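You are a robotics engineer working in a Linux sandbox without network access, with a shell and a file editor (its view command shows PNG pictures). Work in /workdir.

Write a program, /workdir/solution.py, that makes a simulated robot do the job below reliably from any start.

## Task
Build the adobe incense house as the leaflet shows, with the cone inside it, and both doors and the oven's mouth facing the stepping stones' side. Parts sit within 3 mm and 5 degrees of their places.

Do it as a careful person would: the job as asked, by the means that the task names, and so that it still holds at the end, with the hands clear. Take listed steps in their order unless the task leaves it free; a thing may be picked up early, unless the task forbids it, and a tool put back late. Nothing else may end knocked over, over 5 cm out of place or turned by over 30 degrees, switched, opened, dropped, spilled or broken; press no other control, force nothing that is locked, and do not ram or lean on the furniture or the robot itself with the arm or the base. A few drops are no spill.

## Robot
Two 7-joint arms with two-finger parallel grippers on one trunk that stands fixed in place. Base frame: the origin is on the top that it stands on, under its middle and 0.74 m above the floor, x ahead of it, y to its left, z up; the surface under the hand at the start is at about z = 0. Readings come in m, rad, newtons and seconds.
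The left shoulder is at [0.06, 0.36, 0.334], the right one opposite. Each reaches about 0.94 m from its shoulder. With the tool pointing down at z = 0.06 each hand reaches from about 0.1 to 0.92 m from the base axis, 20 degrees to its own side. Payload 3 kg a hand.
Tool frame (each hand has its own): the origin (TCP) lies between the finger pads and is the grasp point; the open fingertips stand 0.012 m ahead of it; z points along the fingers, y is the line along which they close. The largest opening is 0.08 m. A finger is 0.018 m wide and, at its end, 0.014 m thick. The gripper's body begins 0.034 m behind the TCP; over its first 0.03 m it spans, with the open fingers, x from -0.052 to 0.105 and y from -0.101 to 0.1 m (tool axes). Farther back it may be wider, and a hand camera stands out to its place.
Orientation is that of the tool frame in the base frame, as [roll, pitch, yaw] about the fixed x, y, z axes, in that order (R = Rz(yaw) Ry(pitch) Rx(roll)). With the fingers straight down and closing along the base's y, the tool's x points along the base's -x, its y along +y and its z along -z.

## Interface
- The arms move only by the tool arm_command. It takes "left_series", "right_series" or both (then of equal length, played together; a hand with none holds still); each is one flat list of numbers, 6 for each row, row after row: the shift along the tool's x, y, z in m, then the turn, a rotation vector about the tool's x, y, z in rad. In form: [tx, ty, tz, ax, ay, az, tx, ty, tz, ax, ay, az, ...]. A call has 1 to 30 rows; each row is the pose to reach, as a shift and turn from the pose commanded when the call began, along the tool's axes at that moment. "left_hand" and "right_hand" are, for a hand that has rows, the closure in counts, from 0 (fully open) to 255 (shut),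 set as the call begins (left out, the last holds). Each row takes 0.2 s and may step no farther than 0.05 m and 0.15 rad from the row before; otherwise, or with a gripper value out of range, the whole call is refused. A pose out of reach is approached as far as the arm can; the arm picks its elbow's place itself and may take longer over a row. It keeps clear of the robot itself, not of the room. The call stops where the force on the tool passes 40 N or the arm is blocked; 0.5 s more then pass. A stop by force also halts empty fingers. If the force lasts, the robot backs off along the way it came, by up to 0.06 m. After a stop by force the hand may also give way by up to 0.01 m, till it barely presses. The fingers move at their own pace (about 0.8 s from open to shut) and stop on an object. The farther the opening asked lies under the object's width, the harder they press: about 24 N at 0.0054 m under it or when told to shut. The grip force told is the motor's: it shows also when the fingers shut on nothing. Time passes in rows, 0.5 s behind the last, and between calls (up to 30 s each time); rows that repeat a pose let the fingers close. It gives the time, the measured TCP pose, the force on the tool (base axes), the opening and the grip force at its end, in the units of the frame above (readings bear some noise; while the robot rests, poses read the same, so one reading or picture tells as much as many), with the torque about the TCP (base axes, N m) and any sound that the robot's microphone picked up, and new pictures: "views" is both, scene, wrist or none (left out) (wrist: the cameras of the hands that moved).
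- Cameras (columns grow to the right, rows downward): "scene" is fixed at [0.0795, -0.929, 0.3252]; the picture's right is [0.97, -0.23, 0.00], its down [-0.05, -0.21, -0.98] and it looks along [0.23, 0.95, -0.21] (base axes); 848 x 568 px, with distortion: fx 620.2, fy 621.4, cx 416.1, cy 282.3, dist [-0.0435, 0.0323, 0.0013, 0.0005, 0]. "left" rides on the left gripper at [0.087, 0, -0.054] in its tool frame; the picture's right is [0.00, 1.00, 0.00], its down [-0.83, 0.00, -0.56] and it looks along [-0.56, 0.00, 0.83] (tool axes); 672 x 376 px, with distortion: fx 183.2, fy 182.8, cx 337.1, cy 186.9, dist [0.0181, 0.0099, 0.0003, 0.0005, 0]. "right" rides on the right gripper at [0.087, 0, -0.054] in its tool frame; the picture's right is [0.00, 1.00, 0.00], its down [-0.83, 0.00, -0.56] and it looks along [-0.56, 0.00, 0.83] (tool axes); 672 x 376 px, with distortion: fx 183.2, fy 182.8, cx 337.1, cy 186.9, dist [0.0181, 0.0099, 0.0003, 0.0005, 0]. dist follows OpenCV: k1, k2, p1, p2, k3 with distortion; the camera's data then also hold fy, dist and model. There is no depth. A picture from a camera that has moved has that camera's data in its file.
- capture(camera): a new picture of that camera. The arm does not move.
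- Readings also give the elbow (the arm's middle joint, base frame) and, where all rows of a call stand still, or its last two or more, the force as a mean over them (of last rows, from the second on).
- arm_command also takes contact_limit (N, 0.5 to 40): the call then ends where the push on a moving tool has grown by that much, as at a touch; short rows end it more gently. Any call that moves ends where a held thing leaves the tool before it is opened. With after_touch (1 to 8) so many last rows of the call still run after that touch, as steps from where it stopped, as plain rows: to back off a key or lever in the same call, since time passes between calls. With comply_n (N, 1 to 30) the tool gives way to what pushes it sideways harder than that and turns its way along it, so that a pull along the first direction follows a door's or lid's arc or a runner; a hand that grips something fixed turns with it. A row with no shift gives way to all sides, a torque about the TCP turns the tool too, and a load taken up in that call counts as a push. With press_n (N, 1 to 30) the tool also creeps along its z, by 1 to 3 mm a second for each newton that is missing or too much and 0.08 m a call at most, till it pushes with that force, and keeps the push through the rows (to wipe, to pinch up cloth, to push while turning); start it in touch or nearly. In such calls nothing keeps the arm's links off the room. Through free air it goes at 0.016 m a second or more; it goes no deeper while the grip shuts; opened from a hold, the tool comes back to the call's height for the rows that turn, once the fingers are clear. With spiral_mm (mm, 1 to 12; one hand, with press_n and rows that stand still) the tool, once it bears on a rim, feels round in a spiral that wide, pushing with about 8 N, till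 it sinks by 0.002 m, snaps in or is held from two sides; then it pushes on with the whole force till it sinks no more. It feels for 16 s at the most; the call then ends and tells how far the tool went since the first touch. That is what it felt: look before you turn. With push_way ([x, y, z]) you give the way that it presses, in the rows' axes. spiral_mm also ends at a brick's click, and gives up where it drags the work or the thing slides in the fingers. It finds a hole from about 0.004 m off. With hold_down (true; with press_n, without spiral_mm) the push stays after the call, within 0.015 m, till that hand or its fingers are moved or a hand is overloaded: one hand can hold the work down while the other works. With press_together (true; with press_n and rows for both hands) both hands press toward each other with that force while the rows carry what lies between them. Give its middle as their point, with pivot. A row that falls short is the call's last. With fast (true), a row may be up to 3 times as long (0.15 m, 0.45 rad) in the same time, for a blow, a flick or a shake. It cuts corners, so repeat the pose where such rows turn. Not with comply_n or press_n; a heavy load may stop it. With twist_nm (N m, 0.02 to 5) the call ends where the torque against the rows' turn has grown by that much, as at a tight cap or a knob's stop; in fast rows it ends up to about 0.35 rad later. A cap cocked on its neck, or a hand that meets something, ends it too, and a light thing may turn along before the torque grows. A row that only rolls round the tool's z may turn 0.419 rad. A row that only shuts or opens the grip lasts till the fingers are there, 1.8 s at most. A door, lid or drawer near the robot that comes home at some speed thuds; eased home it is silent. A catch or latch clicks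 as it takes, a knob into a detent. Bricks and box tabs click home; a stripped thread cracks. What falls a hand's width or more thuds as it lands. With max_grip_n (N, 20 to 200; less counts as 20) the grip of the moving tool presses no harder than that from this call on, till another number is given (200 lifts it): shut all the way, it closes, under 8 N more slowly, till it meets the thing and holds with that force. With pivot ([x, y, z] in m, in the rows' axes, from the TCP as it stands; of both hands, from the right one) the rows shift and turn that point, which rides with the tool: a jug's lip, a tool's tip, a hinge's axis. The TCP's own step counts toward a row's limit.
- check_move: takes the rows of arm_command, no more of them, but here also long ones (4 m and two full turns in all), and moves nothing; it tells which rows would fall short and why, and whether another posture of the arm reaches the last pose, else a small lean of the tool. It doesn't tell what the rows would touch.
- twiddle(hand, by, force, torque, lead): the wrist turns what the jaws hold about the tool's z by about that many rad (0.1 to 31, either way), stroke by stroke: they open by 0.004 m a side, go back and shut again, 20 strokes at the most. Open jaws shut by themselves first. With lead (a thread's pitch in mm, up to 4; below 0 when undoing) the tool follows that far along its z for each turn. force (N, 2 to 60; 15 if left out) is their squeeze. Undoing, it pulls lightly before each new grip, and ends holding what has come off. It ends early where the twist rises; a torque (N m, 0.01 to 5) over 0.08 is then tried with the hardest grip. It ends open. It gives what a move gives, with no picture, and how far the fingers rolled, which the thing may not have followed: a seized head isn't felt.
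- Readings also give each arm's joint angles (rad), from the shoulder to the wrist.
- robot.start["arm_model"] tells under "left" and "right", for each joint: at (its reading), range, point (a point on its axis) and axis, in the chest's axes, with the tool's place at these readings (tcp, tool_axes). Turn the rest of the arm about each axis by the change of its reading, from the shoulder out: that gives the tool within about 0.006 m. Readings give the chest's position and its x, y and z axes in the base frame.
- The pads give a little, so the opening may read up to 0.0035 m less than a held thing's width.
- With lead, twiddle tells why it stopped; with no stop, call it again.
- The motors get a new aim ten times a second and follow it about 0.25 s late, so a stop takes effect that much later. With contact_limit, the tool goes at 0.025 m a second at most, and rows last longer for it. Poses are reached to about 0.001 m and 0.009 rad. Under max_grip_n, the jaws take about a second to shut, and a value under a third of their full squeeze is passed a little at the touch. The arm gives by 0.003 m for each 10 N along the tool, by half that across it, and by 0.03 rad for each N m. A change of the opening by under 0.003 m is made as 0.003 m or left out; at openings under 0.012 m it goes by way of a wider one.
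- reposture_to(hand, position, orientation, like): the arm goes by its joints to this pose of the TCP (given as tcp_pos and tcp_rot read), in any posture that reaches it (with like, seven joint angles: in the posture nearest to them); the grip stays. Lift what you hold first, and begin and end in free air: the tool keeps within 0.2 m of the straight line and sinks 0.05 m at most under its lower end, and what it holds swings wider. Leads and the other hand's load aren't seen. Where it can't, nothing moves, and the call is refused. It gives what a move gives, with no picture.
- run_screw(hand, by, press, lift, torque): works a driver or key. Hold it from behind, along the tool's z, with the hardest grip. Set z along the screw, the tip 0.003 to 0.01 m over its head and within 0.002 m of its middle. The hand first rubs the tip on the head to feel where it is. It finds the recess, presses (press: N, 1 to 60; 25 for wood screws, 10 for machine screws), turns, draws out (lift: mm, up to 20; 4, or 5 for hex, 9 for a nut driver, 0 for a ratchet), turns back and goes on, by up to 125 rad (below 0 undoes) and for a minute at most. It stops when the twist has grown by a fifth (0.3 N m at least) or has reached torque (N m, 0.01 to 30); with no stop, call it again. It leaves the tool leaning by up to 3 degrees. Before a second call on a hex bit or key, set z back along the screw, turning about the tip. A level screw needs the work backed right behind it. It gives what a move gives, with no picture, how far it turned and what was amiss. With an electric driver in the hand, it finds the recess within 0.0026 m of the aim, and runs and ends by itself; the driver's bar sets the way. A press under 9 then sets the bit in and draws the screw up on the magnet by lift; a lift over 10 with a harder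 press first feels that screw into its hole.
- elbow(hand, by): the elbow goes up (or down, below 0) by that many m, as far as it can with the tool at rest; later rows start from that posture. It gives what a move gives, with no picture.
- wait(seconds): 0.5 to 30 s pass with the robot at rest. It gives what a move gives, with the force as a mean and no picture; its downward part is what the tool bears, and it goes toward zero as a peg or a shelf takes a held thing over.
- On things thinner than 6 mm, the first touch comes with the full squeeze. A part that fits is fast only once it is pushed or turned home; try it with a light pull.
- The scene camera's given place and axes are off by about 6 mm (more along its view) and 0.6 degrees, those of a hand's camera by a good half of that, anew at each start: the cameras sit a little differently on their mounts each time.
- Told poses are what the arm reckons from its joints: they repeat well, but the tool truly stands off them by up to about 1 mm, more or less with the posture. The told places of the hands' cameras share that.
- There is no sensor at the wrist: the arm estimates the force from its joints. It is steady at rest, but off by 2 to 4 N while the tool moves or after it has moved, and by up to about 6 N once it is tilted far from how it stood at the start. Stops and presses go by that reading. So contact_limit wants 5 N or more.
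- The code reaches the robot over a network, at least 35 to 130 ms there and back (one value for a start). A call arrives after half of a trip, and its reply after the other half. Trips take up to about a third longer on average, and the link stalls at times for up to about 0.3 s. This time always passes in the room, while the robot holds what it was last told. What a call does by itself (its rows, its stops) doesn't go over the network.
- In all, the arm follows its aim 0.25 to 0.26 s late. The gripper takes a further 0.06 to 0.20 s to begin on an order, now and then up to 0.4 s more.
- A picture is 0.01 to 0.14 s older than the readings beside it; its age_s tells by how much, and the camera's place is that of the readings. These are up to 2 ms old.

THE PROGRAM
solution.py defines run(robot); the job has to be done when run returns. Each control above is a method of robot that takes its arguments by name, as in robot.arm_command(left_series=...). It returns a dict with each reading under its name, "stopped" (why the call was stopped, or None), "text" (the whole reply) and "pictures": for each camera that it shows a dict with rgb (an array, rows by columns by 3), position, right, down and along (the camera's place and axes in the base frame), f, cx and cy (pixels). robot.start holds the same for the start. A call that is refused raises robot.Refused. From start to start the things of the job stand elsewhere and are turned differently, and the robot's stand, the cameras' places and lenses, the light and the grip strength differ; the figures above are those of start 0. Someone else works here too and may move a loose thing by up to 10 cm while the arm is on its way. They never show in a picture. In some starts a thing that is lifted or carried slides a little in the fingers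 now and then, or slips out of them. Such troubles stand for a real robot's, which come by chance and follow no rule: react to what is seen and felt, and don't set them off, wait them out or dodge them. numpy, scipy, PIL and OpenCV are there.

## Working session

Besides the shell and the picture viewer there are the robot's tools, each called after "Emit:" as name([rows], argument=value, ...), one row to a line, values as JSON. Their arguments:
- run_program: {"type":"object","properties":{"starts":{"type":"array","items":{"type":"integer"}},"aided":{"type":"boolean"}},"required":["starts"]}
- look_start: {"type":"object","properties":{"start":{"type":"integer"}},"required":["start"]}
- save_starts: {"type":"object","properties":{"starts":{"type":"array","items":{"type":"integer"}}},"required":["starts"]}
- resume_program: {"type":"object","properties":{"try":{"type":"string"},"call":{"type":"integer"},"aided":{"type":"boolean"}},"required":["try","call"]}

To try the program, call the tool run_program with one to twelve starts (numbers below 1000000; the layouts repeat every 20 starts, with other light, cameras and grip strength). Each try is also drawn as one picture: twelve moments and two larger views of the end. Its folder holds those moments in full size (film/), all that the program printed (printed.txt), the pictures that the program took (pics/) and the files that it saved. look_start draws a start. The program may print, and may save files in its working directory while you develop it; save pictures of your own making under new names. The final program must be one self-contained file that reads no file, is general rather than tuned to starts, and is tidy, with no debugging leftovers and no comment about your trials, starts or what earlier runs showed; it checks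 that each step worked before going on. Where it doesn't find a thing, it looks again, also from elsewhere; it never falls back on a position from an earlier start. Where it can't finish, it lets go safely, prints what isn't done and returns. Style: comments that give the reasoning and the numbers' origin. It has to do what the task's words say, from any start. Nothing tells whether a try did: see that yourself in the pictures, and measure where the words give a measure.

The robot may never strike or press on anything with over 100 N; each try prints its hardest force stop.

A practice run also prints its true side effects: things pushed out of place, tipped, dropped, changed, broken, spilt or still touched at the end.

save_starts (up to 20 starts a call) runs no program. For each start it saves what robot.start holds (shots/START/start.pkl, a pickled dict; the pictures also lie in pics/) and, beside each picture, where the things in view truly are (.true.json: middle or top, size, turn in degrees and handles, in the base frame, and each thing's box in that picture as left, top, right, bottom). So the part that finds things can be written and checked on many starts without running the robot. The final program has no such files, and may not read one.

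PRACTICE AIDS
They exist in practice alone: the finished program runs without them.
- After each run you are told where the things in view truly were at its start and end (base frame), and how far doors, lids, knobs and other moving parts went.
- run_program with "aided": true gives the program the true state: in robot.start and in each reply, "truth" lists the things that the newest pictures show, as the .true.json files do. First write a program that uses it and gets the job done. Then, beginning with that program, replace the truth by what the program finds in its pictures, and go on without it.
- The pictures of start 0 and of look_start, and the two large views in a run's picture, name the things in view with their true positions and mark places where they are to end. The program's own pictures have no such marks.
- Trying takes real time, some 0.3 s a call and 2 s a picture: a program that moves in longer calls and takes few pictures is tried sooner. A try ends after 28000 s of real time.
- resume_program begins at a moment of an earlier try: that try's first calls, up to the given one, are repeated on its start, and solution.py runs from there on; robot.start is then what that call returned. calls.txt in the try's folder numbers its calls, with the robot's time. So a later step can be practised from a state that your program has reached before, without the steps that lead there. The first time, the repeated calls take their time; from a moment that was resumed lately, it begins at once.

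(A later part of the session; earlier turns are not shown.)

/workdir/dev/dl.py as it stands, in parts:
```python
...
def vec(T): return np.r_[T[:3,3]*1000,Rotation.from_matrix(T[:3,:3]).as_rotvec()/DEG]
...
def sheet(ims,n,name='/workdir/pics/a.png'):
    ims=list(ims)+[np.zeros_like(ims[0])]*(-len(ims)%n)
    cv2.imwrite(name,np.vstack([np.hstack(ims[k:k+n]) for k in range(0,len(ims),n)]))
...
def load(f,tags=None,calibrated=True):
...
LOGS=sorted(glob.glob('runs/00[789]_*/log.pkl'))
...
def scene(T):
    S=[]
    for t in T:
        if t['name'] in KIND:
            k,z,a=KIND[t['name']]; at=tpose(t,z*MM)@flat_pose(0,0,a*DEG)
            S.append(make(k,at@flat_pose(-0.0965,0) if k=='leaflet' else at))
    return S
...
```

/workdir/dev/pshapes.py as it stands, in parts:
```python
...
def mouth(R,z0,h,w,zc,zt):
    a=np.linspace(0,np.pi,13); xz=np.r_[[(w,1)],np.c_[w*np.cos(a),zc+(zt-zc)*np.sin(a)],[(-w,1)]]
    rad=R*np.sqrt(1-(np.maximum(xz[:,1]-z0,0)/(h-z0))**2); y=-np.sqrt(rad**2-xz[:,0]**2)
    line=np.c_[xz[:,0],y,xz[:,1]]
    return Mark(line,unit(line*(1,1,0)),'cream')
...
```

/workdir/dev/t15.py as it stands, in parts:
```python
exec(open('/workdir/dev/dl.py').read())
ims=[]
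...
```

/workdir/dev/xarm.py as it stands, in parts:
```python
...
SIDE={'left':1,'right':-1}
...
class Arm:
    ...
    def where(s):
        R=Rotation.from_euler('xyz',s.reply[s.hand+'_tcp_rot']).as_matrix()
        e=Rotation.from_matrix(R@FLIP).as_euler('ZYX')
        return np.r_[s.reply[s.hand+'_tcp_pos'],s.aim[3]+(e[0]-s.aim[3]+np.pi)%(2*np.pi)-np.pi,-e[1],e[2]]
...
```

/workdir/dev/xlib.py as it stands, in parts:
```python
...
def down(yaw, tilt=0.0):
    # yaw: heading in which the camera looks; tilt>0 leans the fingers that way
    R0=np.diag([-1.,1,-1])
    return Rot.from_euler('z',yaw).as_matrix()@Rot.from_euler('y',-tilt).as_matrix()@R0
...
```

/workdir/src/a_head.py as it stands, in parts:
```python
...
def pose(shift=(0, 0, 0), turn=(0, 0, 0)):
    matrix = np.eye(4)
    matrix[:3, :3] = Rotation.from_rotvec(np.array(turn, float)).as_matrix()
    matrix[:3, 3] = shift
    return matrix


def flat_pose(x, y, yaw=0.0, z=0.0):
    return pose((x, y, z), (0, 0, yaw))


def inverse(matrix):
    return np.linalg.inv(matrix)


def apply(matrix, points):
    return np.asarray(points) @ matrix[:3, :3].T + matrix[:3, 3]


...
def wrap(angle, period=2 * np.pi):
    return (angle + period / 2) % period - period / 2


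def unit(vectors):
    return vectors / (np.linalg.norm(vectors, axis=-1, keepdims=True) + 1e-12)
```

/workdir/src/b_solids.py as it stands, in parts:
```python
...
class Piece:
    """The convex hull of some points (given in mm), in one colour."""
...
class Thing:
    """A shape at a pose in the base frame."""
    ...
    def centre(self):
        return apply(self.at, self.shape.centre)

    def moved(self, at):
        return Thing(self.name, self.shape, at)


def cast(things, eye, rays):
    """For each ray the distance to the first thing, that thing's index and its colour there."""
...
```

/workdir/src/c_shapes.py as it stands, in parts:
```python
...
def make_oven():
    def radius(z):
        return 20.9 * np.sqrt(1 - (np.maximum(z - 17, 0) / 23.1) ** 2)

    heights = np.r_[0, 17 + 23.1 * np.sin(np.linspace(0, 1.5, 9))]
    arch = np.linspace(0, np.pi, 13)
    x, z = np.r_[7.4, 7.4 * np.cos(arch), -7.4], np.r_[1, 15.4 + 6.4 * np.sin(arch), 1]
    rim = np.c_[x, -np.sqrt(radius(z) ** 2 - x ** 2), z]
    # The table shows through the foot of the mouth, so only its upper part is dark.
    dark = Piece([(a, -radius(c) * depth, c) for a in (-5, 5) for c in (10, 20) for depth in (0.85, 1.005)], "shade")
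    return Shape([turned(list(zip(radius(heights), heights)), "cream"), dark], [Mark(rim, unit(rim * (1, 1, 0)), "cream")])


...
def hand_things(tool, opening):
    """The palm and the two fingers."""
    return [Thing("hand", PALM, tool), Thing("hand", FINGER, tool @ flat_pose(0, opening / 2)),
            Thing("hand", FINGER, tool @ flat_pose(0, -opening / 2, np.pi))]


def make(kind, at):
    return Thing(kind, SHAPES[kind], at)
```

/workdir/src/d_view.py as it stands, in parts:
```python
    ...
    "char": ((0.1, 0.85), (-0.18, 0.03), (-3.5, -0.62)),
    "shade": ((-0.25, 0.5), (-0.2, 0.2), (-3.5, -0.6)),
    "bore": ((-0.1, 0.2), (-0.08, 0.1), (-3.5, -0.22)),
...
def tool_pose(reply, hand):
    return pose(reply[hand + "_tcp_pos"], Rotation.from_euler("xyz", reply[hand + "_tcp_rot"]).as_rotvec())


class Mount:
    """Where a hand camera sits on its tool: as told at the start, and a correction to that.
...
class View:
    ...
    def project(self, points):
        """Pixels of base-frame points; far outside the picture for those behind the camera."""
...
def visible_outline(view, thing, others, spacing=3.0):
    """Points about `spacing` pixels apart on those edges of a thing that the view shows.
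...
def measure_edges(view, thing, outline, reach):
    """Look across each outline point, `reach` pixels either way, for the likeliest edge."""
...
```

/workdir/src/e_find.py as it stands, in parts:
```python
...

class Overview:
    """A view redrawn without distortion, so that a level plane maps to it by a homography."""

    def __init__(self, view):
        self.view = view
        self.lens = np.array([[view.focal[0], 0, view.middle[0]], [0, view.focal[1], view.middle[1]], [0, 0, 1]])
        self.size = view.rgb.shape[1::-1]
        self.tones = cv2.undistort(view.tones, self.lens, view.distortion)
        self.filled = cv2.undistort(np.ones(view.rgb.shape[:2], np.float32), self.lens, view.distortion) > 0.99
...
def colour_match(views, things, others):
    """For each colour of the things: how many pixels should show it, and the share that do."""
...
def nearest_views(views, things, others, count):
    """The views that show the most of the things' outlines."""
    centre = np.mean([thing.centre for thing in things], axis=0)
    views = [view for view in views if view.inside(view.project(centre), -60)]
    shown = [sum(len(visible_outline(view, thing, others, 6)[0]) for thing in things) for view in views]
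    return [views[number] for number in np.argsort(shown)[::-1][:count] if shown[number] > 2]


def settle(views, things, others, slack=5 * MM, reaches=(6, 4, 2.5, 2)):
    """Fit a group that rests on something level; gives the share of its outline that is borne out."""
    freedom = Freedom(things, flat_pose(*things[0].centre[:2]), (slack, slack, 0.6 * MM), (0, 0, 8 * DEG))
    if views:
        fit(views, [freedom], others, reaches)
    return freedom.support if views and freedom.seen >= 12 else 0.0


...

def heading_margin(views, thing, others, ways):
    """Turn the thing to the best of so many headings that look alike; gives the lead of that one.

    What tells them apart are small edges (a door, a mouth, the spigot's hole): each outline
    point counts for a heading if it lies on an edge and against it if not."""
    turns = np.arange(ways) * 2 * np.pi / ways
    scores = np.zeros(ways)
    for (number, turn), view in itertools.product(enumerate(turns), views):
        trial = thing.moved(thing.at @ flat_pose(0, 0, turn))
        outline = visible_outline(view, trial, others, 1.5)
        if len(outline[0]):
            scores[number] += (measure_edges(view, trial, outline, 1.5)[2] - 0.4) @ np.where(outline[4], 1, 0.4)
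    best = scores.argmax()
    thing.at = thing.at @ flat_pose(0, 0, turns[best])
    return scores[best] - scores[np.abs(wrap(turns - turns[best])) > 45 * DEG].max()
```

View /workdir/pics/a.png

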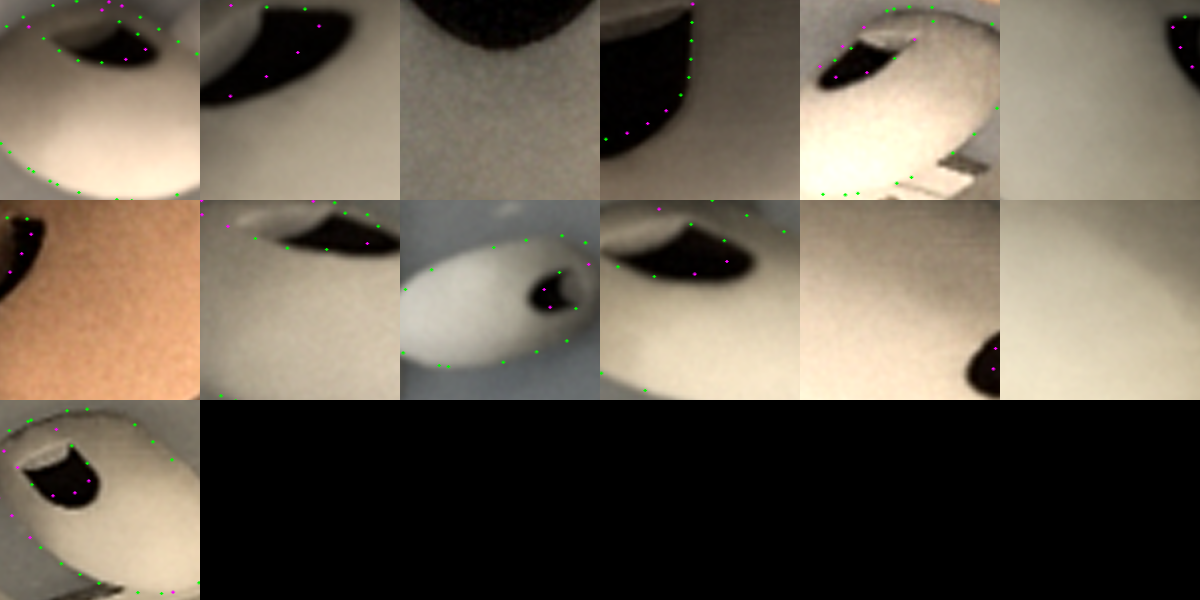

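```bash
cd /workdir && cat > dev/t16.py <<'EOF'
exec(open('/workdir/dev/dl.py').read())
ims=[]
def rad(z): return 20.9*np.sqrt(1-(np.maximum(z-17,0)/23.1)**2)
for f in LOGS:
    V,T=load(f); S=scene(T); t=[t for t in S if t.name=='oven'][0]; o=[u for u in S if u is not t]
    vs=nearest_views(V,[t],o,6); at0=t.at.copy(); settle(vs,[t],o); t.at[:3,:3]=at0[:3,:3]
    ar=[colour_match([v],[t],o).get('shade',(0,0)) for v in vs]; k=int(np.argmax([a[0] for a in ar])); v=vs[k]
    if ar[k][0]<90: continue
    x,z=np.meshgrid(np.arange(-15,15,0.1),np.arange(33,0,-0.1)); y=-np.sqrt(np.maximum(rad(z)**2-x**2,0))
    uv=v.project(apply(t.at,np.stack([x,y,z],-1)*MM)).astype('f'); im=cv2.remap(np.ascontiguousarray(v.rgb[...,::-1]),uv[...,0],uv[...,1],cv2.INTER_CUBIC)
    for g in range(-15,15,5): cv2.line(im,((g+15)*10,0),((g+15)*10,330),(255,200,0),1)
    for g in range(0,33,5): cv2.line(im,(0,(33-g)*10),(300,(33-g)*10),(255,200,0),1); cv2.putText(im,str(g),(0,(33-g)*10),0,0.4,(0,0,255))
    e=apply(inverse(t.at),v.eye)*1000; cv2.putText(im,str(e.round()),(20,15),0,0.5,(0,0,255))
    ims.append(im)
sheet(ims,4)
EOF
python3 dev/t16.py
```

```text
(no output)
```

View /workdir/pics/a.png

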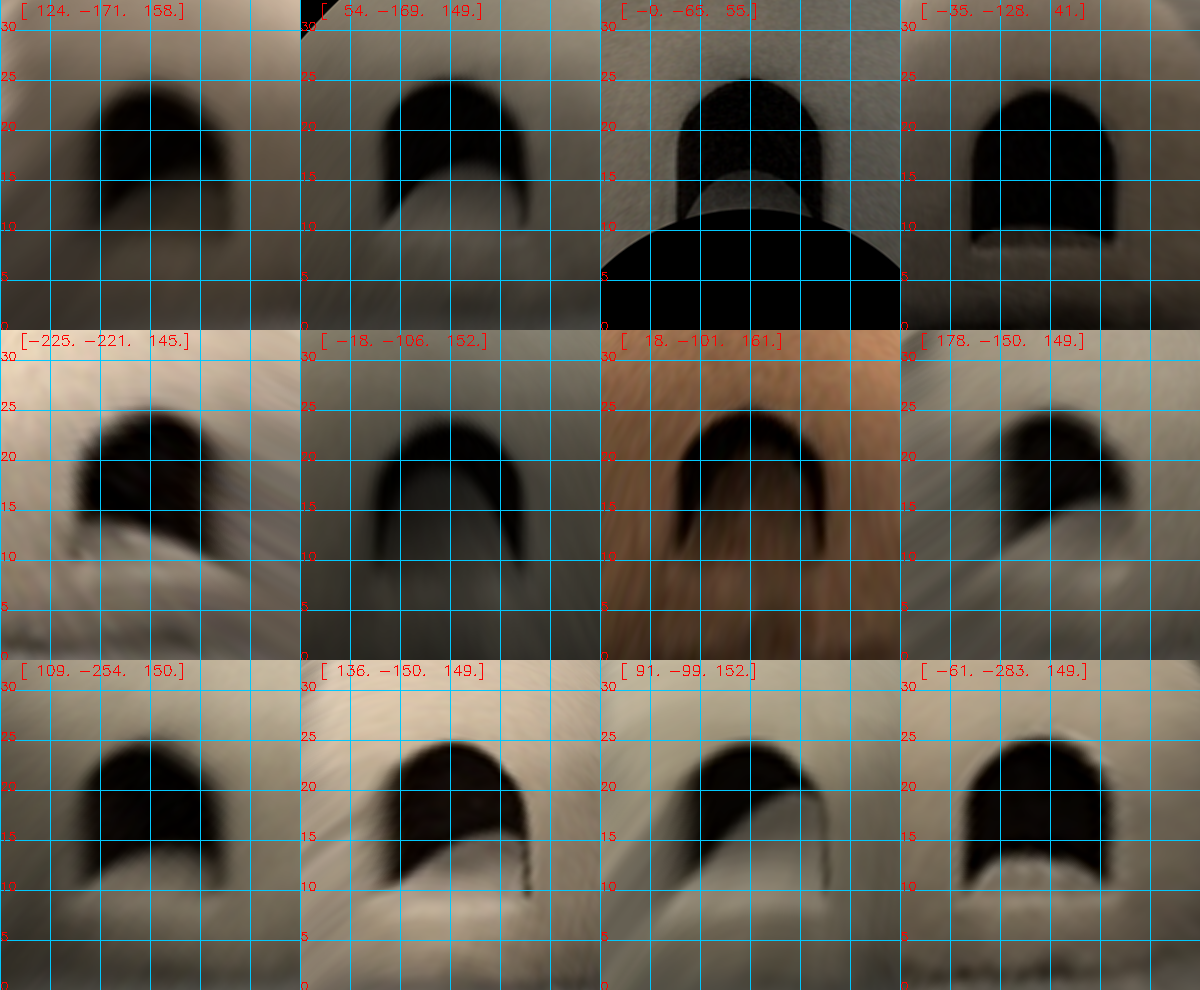

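```bash
cd /workdir && python3 - <<'EOF'
p='src/c_shapes.py'; s=open(p).read()
s=s.replace('''np.r_[7.4, 7.4 * np.cos(arch), -7.4], np.r_[1, 15.4 + 6.4 * np.sin(arch), 1]''','''np.r_[7.3, 7.3 * np.cos(arch), -7.3], np.r_[10, 17.5 + 7.3 * np.sin(arch), 10]''')
s=s.replace('''    # The table shows through the foot of the mouth, so only its upper part is dark.
    dark = Piece([(a, -radius(c) * depth, c) for a in (-5, 5) for c in (10, 20) for depth in (0.85, 1.005)], "shade")''','''    # From above the lit sill shows through the foot of the mouth; only the top is always black.
    dark = Piece([(a, -radius(c) * depth, c) for a, c in ((-6, 18), (6, 18), (-3.5, 23.5), (3.5, 23.5))
                  for depth in (0.85, 1.005)], "soot")''')
open(p,'w').write(s)
p='src/d_view.py'; s=open(p).read()
s=s.replace('''    "shade": ((-0.25, 0.5), (-0.2, 0.2), (-3.5, -0.6)),''','''    "soot": ((-0.5, 1.0), (-0.4, 0.3), (-4.0, -1.0)),''')
open(p,'w').write(s)
p='src/e_find.py'; s=open(p).read()
i=s.index('def heading_margin')
s=s[:i]+'''def heading_margin(views, thing, others, ways):
    """Turn the thing to the best of so many headings that look alike; gives the lead of that one.

    A door's teal or the mouth's black counts for a heading where it shows and against it where
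    it is missing. Without such a patch the outline decides, point by point."""
    turns = np.arange(ways) * 2 * np.pi / ways
    patches = {piece.colour for piece in thing.shape.pieces} & set(PATCH_SHARE)
    scores = np.zeros(ways)
    for number, turn in enumerate(turns):
        trial = thing.moved(thing.at @ flat_pose(0, 0, turn))
        if patches:
            scores[number] = sum(area * (share - PATCH_SHARE[colour])
                                 for colour, (area, share) in colour_match(views, [trial], others).items() if colour in patches)
            continue
        for view in views:
            outline = visible_outline(view, trial, others, 1.5)
            if len(outline[0]):
                scores[number] += (measure_edges(view, trial, outline, 1.5)[2] - 0.4) @ np.where(outline[4], 1, 0.4)
    best = scores.argmax()
    thing.at = thing.at @ flat_pose(0, 0, turns[best])
    return scores[best] - scores[np.abs(wrap(turns - turns[best])) > 45 * DEG].max()
'''
s=s.replace('''class Overview:''','''# A patch is there if this share of it has its colour: the doors are thin teal frames.
PATCH_SHARE = {"teal": 0.04, "soot": 0.15}


class Overview:''')
open(p,'w').write(s)
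EOF
cat > dev/t14.py <<'EOF'
exec(open('/workdir/dev/dl.py').read())
for f in LOGS[int(sys.argv[1])::int(sys.argv[2])]:
    V,T=load(f,['survey','calib']); S=scene(T); s=f[9:-8]
    for t in S:
        W={'door wall':2,'room':4,'oven':24,'roof':2,'cactus':2}
        if t.name in W:
            at0=t.at.copy(); o=[u for u in S if u is not t]; vs=nearest_views(V,[t],o,6); settle(vs,[t],o)
            if t.name=='oven': t.at=t.at@flat_pose(0,0,1.0)
            t0=time.time(); m=heading_margin(vs,t,o,W[t.name]); e=vec(inverse(at0)@t.at)[5]; settle(vs,[t],o)
            s+=f' {t.name} {m:.0f} {e:.0f}/{vec(inverse(at0)@t.at)[5]:.1f} |'
    print(s,flush=True)
EOF
export OMP_NUM_THREADS=1 OPENBLAS_NUM_THREADS=1; (python3 dev/t14.py 0 2 > /tmp/a0 2>&1 & python3 dev/t14.py 1 2 > /tmp/a1 2>&1; wait); cat /tmp/a0 /tmp/a1
```

```text
start13 door wall 90 -0/-0.2 | roof 20 0/0.2 | room 1 -0/0.3 | oven 4 29/28.6 | cactus 12 -2/-2.2 |
start2 door wall 78 0/0.4 | roof 39 0/0.2 | room 910 -1/-0.6 | oven 78 0/2.7 | cactus 30 -0/-0.8 |
start0 door wall 101 0/0.4 | roof 21 0/0.5 | room 185 0/0.4 | oven 267 -3/-0.2 | cactus 37 0/0.2 |
start4 door wall 2066 -0/-0.4 | roof 22 0/0.1 | room 4 -1/-1.3 | oven 1 179/177.5 | cactus 18 0/-0.2 |
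start23 door wall 872 0/0.2 | roof 27 -0/-0.4 | room 0 -89/-89.0 | oven 79 -3/-0.2 | cactus 21 -0/-0.2 |
start26 door wall 22 -0/-0.2 | roof 32 0/0.3 | room 124 0/0.3 | oven 118 -2/0.3 | cactus 14 1/0.9 |
start29 door wall 91 -1/-0.6 | roof 51 -0/-0.3 | room 242 0/0.3 | oven 32 -1/1.2 | cactus 11 1/1.3 |
start32 door wall 32 0/0.0 | roof 28 -0/0.0 | room 1205 -0/-0.0 | oven 4 -4/-4.0 | cactus 29 -0/-0.1 |
start36 door wall 19 -0/-0.1 | roof 33 -0/-0.3 | room 187 -0/-0.3 | oven 335 -2/0.6 | cactus 20 -1/-1.3 |
start38 door wall 178 -0/-0.2 | roof 26 -0/-0.5 | room 28 -1/-1.1 | oven 59 -6/-3.4 | cactus 8 0/0.1 |
start14 door wall 82 0/0.2 | roof 44 0/0.3 | room 10 -1/-0.4 | oven 0 -18/-14.1 | cactus 13 0/0.6 |
start7 door wall 393 0/0.1 | roof 29 0/0.3 | room 84 -0/-0.4 | oven 276 -2/0.6 | cactus 23 0/0.0 |
start10 door wall 169 -0/-0.0 | roof 23 -0/-0.2 | room 111 -0/-0.1 | oven 0 56/58.9 | cactus 25 1/0.8 |
start21 door wall 153 0/0.2 | roof 25 -0/-0.1 | room 32 1/1.1 | oven 13 -2/-0.3 | cactus 13 1/0.7 |
start25 door wall 96 0/0.3 | roof 24 -0/-0.1 | room 207 0/0.5 | oven 158 -4/-0.9 | cactus 20 -2/-1.8 |
start28 door wall 21 -0/-0.0 | roof 37 0/0.2 | room 970 0/0.4 | oven 131 -0/2.5 | cactus 14 2/1.6 |
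start31 door wall 46 0/0.1 | roof 36 -0/-0.3 | room 23 -1/-1.6 | oven 1 -48/-52.2 | cactus 9 -0/-0.3 |
start35 door wall 152 1/0.6 | roof 30 -0/-0.0 | room 447 0/0.6 | oven 133 -2/0.8 | cactus 25 1/1.0 |
start37 door wall 44 0/0.1 | roof 21 -0/-0.4 | room 115 0/0.4 | oven 203 -2/0.4 | cactus 18 1/1.3 |
```

```bash
cd /workdir && cat > src/f_arm.py <<'EOF'


# ----------------------------------------------------------------------------
# The arms
# ----------------------------------------------------------------------------

class Trouble(Exception):
    """A step did not go as planned; the message tells what was seen or felt."""


FINGERS_DOWN = np.diag([-1.0, 1.0, -1.0, 1.0])
FULL_OPENING = 0.08


def stance(x, y, z, heading=0.0, pitch=0.0, roll=0.0):
    """A pose of the tool. With no pitch or roll the fingers point straight down.

    The heading is the way the hand's camera looks, and counts whole turns of the wrist.
    Pitch swings the fingers that way, roll swings them along their closing line."""
    return np.array([x, y, z, heading, pitch, roll], float)


def tool_at(at):
    return pose(at[:3], Rotation.from_euler("ZYX", at[3:] * (1, -1, 1)).as_rotvec()) @ FINGERS_DOWN


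def stance_of(tool, near):
    """The stance of a tool pose, with the heading that lies nearest to `near`."""
    axes = tool @ FINGERS_DOWN
    heading = near + wrap(np.arctan2(axes[1, 0], axes[0, 0]) - near)
    return stance(*tool[:3, 3], heading, np.arcsin(np.clip(axes[2, 0], -1, 1)), np.arctan2(axes[2, 1], axes[2, 2]))


def raised(at, height):
    return stance(*at[:2], max(at[2], height), *at[3:])


def steps_along(start, waypoints, step, turn):
    """Stances along straight legs, no more than `step` and `turn` apart."""
    found = []
    for end in waypoints:
        change = end - start
        count = int(max(np.linalg.norm(change[:3]) / step, np.linalg.norm(change[3:]) / turn)) + 1
        found += [start + change * number / count for number in range(1, count + 1)]
        start = end
    return found


class Arm:
    """Every move is reckoned from the measured pose, which takes out the arm's steady error."""

    def __init__(self, robot, hand):
        self.robot, self.hand, self.side = robot, hand, SIDE[hand]
        self.reply = robot.start
        self.mount = Mount(robot.start, hand)
        # Out of the other arm's way, and 80 mm above the leaflets.
        self.home = stance(0.38, 0.66 * self.side, 0.36, 0.5 * self.side)

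    @property
    def tool(self):
        return tool_pose(self.reply, self.hand)

    @property
    def opening(self):
        return self.reply[self.hand + "_grip_width"]

    @property
    def stance(self):
        wrist_turn = self.side * self.reply[self.hand + "_joint angles"][6]
        return stance_of(self.tool, self.bearing(self.tool[:2, 3]) + wrist_turn)

    def bearing(self, point):
        x, y = point[:2] - SHOULDER[self.hand]
        return np.arctan2(y, x)

    def easiest_heading(self, point):
        """The last joint turns 164 degrees either way from here."""
        return self.bearing(point) - self.side * 45 * DEG

    def stance_for(self, tool):
        return stance_of(tool, self.easiest_heading(tool[:2, 3]))

    def strain(self, at):
        """How far a stance is from the middle of the joints' ranges; infinite beyond them."""
        heading, pitch, roll = at[3:]
        # The wrist is 0.207 m behind the fingers.
        wrist = at[:2] - 0.207 * np.sin(pitch) * np.array([np.cos(heading), np.sin(heading)])
        reach = np.linalg.norm(wrist - SHOULDER[self.hand])
        twist = abs(heading - self.easiest_heading(wrist))
        if not 0.26 < reach < 0.8 or twist > 165 * DEG or abs(roll) > 15 * DEG or abs(pitch) > 62 * DEG:
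            return np.inf
        return (max(0.36 - reach, 0) / 0.025 + max(reach - 0.6, 0) / 0.06 + max(twist - 110 * DEG, 0) / (15 * DEG)
                + twist / (360 * DEG) + abs(pitch) / (12 * DEG))

    def series(self, stances):
        here = inverse(self.tool)
        changes = [here @ tool_at(at) for at in stances]
        rows = [np.r_[change[:3, 3], Rotation.from_matrix(change[:3, :3]).as_rotvec()] for change in changes]
        return {self.hand + "_series": np.concatenate(rows).tolist()}

    def can_follow(self, waypoints):
        rows = steps_along(self.stance, waypoints, 0.3, 1.2)
        try:
            reply = self.robot.check_move(**self.series(rows))
        except self.robot.Refused as refusal:
            print("check refused", refusal)  # DEV
            return False
        if self.hand + " hand would fall short" in reply: print("   check:", self.hand, show(waypoints[-1]), reply[self.hand + " hand would fall short"])  # DEV
        return self.hand + " hand would fall short" not in reply

    def play(self, rows, **options):
        """Run through the rows; gives the reason if the arm stopped on the way."""
        for first in range(0, len(rows), 30):
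            part = rows[first:first + 30]
            self.reply = self.robot.arm_command(**self.series(part), **options)
            if self.reply["stopped"]:
                return self.reply["stopped"]
            miss = self.stance - part[-1]
            if np.linalg.norm(miss[:3]) > 7 * MM or np.linalg.norm(miss[3:]) > 0.035:
                print("short", show(part[-1]), show(self.stance), self.reply["text"])  # DEV
                raise Trouble(f"the {self.hand} arm fell short of its aim")
        return None

    def go(self, *waypoints):
        """Through free air. The arm runs a row late, so each corner is held for two more rows."""
        rows = steps_along(self.stance, [at for at in waypoints for _ in range(3)], 0.04, 0.11)
        stopped = self.play(rows)
        if stopped:
            raise Trouble(f"the {self.hand} arm stopped: {stopped}")

    def trim(self, at):
        """Close in on a stance, to a third of the parts' play."""
        for _ in range(3):
            miss = self.stance - at
            print("     trim", show(miss))  # DEV
            if np.linalg.norm(miss[:3]) < 0.25 * MM and np.linalg.norm(miss[3:]) < 0.25 * DEG:
                break
            self.go(at)

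    def feel(self, at, step):
        """Move with care, `step` to a row; tells whether the hand met something on the way."""
        # 7 N is just above the error of the arm's force reading.
        stopped = self.play(steps_along(self.stance, [at, at], step, 0.05), contact_limit=7)
        print("     feel", show(self.stance - at), stopped, self.reply[self.hand + "_wrist_force"], self.opening)  # DEV
        return bool(stopped)

    def grip(self, opening):
        closure = int(round(255 * (1 - opening / FULL_OPENING)))
        self.reply = self.robot.arm_command(**{self.hand + "_series": [0.0] * 6, self.hand + "_hand": closure})

    def look(self):
        self.reply = self.robot.wait(seconds=0.5)
        return View({**self.reply, "pictures": self.robot.capture(camera=self.hand)["pictures"]}, self.hand, self.mount)

    def reset_elbow(self):
        """The elbow wanders over long turns; at home it is put back upright."""
        angles = Rotation.from_matrix(tool_at(self.home)[:3, :3]).as_euler("xyz")
        try:
            self.reply = self.robot.reposture_to(hand=self.hand, position=self.home[:3].tolist(), orientation=angles.tolist(),
                                                 like=[-0.75, -0.35, 0.0, 2.4, 0.0, 1.1, -0.25])
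        except self.robot.Refused as refusal:
            print(f"The {self.hand} arm keeps its posture: {refusal}")
        print("     posture", self.hand, self.reply[self.hand + "_joint angles"])  # DEV
EOF
cat > src/g_plan.py <<'EOF'


# ----------------------------------------------------------------------------
# Planning: grasps, clearances and routes
# ----------------------------------------------------------------------------

class Obstacles:
    """Fixed things, the robot's own body and the table, to measure clearances against."""

    def __init__(self, things):
        self.solids = [(apply(thing.at, piece.points), piece.planes @ inverse(thing.at))
                       for thing in things + BODY for piece in thing.shape.pieces]
        self.low = np.array([points.min(0) for points, _ in self.solids])
        self.high = np.array([points.max(0) for points, _ in self.solids])

    def gap(self, things, least=20 * MM):
        """The least clearance of some things, up to `least`. Face planes give a safe lower bound."""
        for thing in things:
            for piece in thing.shape.pieces:
                points, planes = apply(thing.at, piece.points), piece.planes @ inverse(thing.at)
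                least = min(least, points[:, 2].min())
                apart = np.maximum(self.low - points.max(0), points.min(0) - self.high).max(1)
                for number in np.nonzero(apart < least)[0]:
                    other_points, other_planes = self.solids[number]
                    least = min(least, max(apart[number],
                                           ((points @ other_planes[:, :3].T).min(0) + other_planes[:, 3]).max(),
                                           ((other_points @ planes[:, :3].T).min(0) + planes[:, 3]).max()))
        return least

    def crowding(self, tool, opening, part=None, finger_margin=1 * MM):
        """The cost of coming straight down to a tool pose: 0 with room to spare, infinite with none.

        The fingers may touch the part, the rest of the hand may not."""
        finger_gap, hand_gap = 4 * MM, 16 * MM
        for rise in (0, 0.012, 0.03, 0.06, 0.11):
            at = pose((0, 0, rise)) @ tool
            palm, *fingers = hand_things(at, opening)
            rest = [palm, Thing("hand", FITTINGS, at)]
            finger_gap, hand_gap = self.gap(fingers, finger_gap), self.gap(rest, hand_gap)
            if part and not rise:
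                hand_gap = Obstacles([part]).gap(rest, hand_gap)
            if finger_gap < finger_margin or hand_gap < 5 * MM:
                return np.inf
        return (4 * MM - finger_gap) / (1.5 * MM) + (16 * MM - hand_gap) / (4 * MM)

    def route(self, start, end, opening, load=None):
        """Waypoints up, across and down again, or None. The load is a thing in the tool's frame."""
        def gap(at):
            tool = tool_at(at)
            carried = [load.moved(tool @ load.at)] if load else []
            return self.gap(hand_things(tool, opening) + [Thing("hand", FITTINGS, tool)] + carried)

        # At 0.18 m a carried wall clears the house; at 0.34 m it clears the leaflets.
        for height, detour in itertools.product((0.18, 0.25, 0.34), (False, True)):
            way = [raised(start, height), raised(end, height)]
            # The detour does the turning halfway between the robot and the leaflets.
            way[1:1] = [stance(0.29, *at[1:]) for at in way] * detour
            needed = max(0.8 * min(gap(way[0]), gap(way[-1])), 4 * MM)
            if all(gap(at) > needed for at in steps_along(way[0], way[1:], 0.025, 0.2)):
                return way + [end]
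        return None


class Grasp:
    """The tool's pose in a part's frame, the width held, and the openings before and after."""

    def __init__(self, x, floor, heading, pitch, width, spare, cost):
        # `floor` is the height of the fingertips' lowest corner.
        z = floor + 12 * np.cos(pitch) + 9.3 * abs(np.sin(pitch))
        self.tool = tool_at(stance(x * MM, 0, z * MM, heading, pitch))
        self.width, self.cost = width * MM, cost
        self.wide = (width + 2 * spare) * MM
        # Between two beams there is room only for the least step that the jaws can make.
        self.loose = (width + (3.3 if spare < 6 else 6)) * MM


ANY_WAY, TWO_WAYS = range(0, 360, 15), (0, 180)
# Where to hold each part: x, fingertip floor, headings, width, and the spare room for each finger on
# the way down (mm, degrees). The floors keep the fingertips a millimetre or more above the seat's rim.
HOLDS = {
    "holder": [(0, 7.7, ANY_WAY, 32.2, 10)],
    "cone": [(0, 11.2, ANY_WAY, 14.6, 10)],
    "door wall": [(0, 37, TWO_WAYS, 10, 6)],
    "plain wall": [(0, 37, TWO_WAYS, 10, 6)],
    "short wall": [(0, 37, TWO_WAYS, 10, 6)],
    # Beside a short wall there is no room for a finger, but the beams' ends stand out of the house.
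    "beam": [(0, 2.5, TWO_WAYS, 10.2, 5), (49, 1, (0,), 10.2, 5), (-49, 1, (180,), 10.2, 5)],
    "roof": [(BLOCK_AT[0], 10.5, range(0, 360, 90), 18, 8)],
    "room": [(0, 12.5, (90, 270), 42, 10), (0, 21.5, TWO_WAYS, 36, 10)],
    "chimney": [(0, 7, ANY_WAY, 22.2, 10)],
    # No finger on the mouth.
    "oven": [(0, 9, [angle for angle in ANY_WAY if 40 < angle % 180 < 140], 41.8, 10)],
    "cactus": [(0, 42, TWO_WAYS, 13, 10)],
}
GRASPS = {kind: [Grasp(x, floor, heading * DEG, pitch * DEG, width, spare, 0)
                 for x, floor, headings, width, spare in holds
                 for heading in headings for pitch in (0, -12, 12, -24, 24, -36, 36)]
          for kind, holds in HOLDS.items()}


def hover_over(at):
    """The stance for a first look: fingertips above every loose part, and well above this stance."""
    return raised(at, max(0.11, at[2] + 0.045))


def pick_options(arms, part, obstacles):
    """(cost, arm, grasp, stance) for each way to take the part where it stands."""
    options = []
    for grasp in GRASPS[part.name]:
        tool = part.at @ grasp.tool
        stances = [(arm, arm.stance_for(tool)) for arm in arms]
        if min(arm.strain(at) for arm, at in stances) < np.inf:
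            crowding = obstacles.crowding(tool, grasp.wide, part)
            options += [(grasp.cost + crowding + arm.strain(at), arm, grasp, at) for arm, at in stances]
    return [option for option in options if option[0] < np.inf]


class Placing:
    """The costs of setting a part down at any of some poses."""

    def __init__(self, goals, obstacles):
        self.goals, self.obstacles, self.known = goals, obstacles, {}

    def options(self, arm, hold, opening):
        """(cost, goal, stance) for an arm whose tool is at `hold` in the part's frame."""
        for goal in self.goals:
            tool = goal @ hold
            # For a round part many holds and goals come to the same tool pose.
            key = arm.hand, opening, (tool.round(4) + 0.0).tobytes()
            if key not in self.known:
                at = arm.stance_for(tool)
                cost = arm.strain(at)
                # Opening fingers may just brush a neighbouring beam, which has play in its notches.
                self.known[key] = cost + (self.obstacles.crowding(tool, opening, None, -0.9 * MM) if cost < np.inf else 0), at
            cost, at = self.known[key]
            if cost < np.inf:
                yield cost, goal, at


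def transfer_options(arms, parts, placing, world):
    """(cost, part, arm, grasp, pick stance, place stance), cheapest first."""
    options = [(cost + more + abs(place[3] - pick[3]) / np.pi, part, arm, grasp, pick, place)
               for part in parts
               for cost, arm, grasp, pick in pick_options(arms, part, Obstacles(world.apart_from([part])))
               for more, _, place in placing.options(arm, grasp.tool, grasp.loose)]
    return sorted(options, key=lambda option: option[0])


def plan_transfer(arms, parts, goals, world):
    """The part, arm, grasp and route to it, such that the arm can then also set it on a goal."""
    placing = Placing(goals, Obstacles(world.apart_from(parts if len(parts) == 1 else [])))
    approaches, failures = {}, {}
    for cost, part, arm, grasp, pick, place in transfer_options(arms, parts, placing, world):
        key = id(part), arm.hand, id(grasp)
        # After three misses with one grasp, or with one place stance, others get their turn.
        place_key = arm.hand, place.round(3).tobytes()
        if max(failures.get(key, 0), failures.get(place_key, 0)) >= 3 or sum(failures.values()) > 160:
            continue
        obstacles = Obstacles(world.apart_from([part]))
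        if key not in approaches:
            way = obstacles.route(arm.stance, hover_over(pick), grasp.wide)
            approaches[key] = way if way and arm.can_follow(way + [pick]) else None
        if not approaches[key]:
            failures[key] = 3
            continue
        onward = obstacles.route(pick, place, grasp.width, part.moved(inverse(grasp.tool)))
        if onward and arm.can_follow(approaches[key] + [pick] + onward):
            print("  plan", part.name, arm.hand, f"cost {cost:.1f}", show(pick), show(place), len(onward), f"{onward[0][2]:.2f}")  # DEV
            return part, arm, grasp, approaches[key]
        for name in (key, place_key):
            failures[name] = failures.get(name, 0) + 1
    return None


def plan_look(arms, thing, side, world):
    """An arm and its route to a close view of one side (a base-frame angle) of a thing, or None."""
    obstacles = Obstacles(world.apart_from([]))
    options = []
    for arm, off, (distance, height), pitch in itertools.product(
            arms, (0, -20, 20, -40, 40, -60, 60), ((0.09, 0.085), (0.1, 0.11), (0.12, 0.14), (0.13, 0.18)), (0, 20, -20)):
        angle = side + off * DEG
        eye = np.r_[thing.centre[:2] + distance * np.array([np.cos(angle), np.sin(angle)]), height]
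        tool = tool_at(stance(0, 0, 0, angle + np.pi, pitch * DEG))
        tool[:3, 3] = eye - (tool @ arm.mount.told)[:3, 3]
        at = arm.stance_for(tool)
        options.append((arm.strain(at) + abs(off) / 15 + height / 0.025, arm, at, eye))
    for cost, arm, at, eye in sorted(options, key=lambda option: option[0]):
        in_sight = cast([thing] + world.apart_from([thing]) + BODY, eye, unit(thing.centre - eye)[None])[1][0] == 0
        if cost < np.inf and in_sight and obstacles.crowding(tool_at(at), FULL_OPENING, None, 8 * MM) < 2:
            way = obstacles.route(arm.stance, at, FULL_OPENING)
            if way and arm.can_follow(way):
                print("  look plan", thing.name, arm.hand, f"cost {cost:.1f}", show(at))  # DEV
                return arm, way
    return None
EOF
```

```text
(no output)
```

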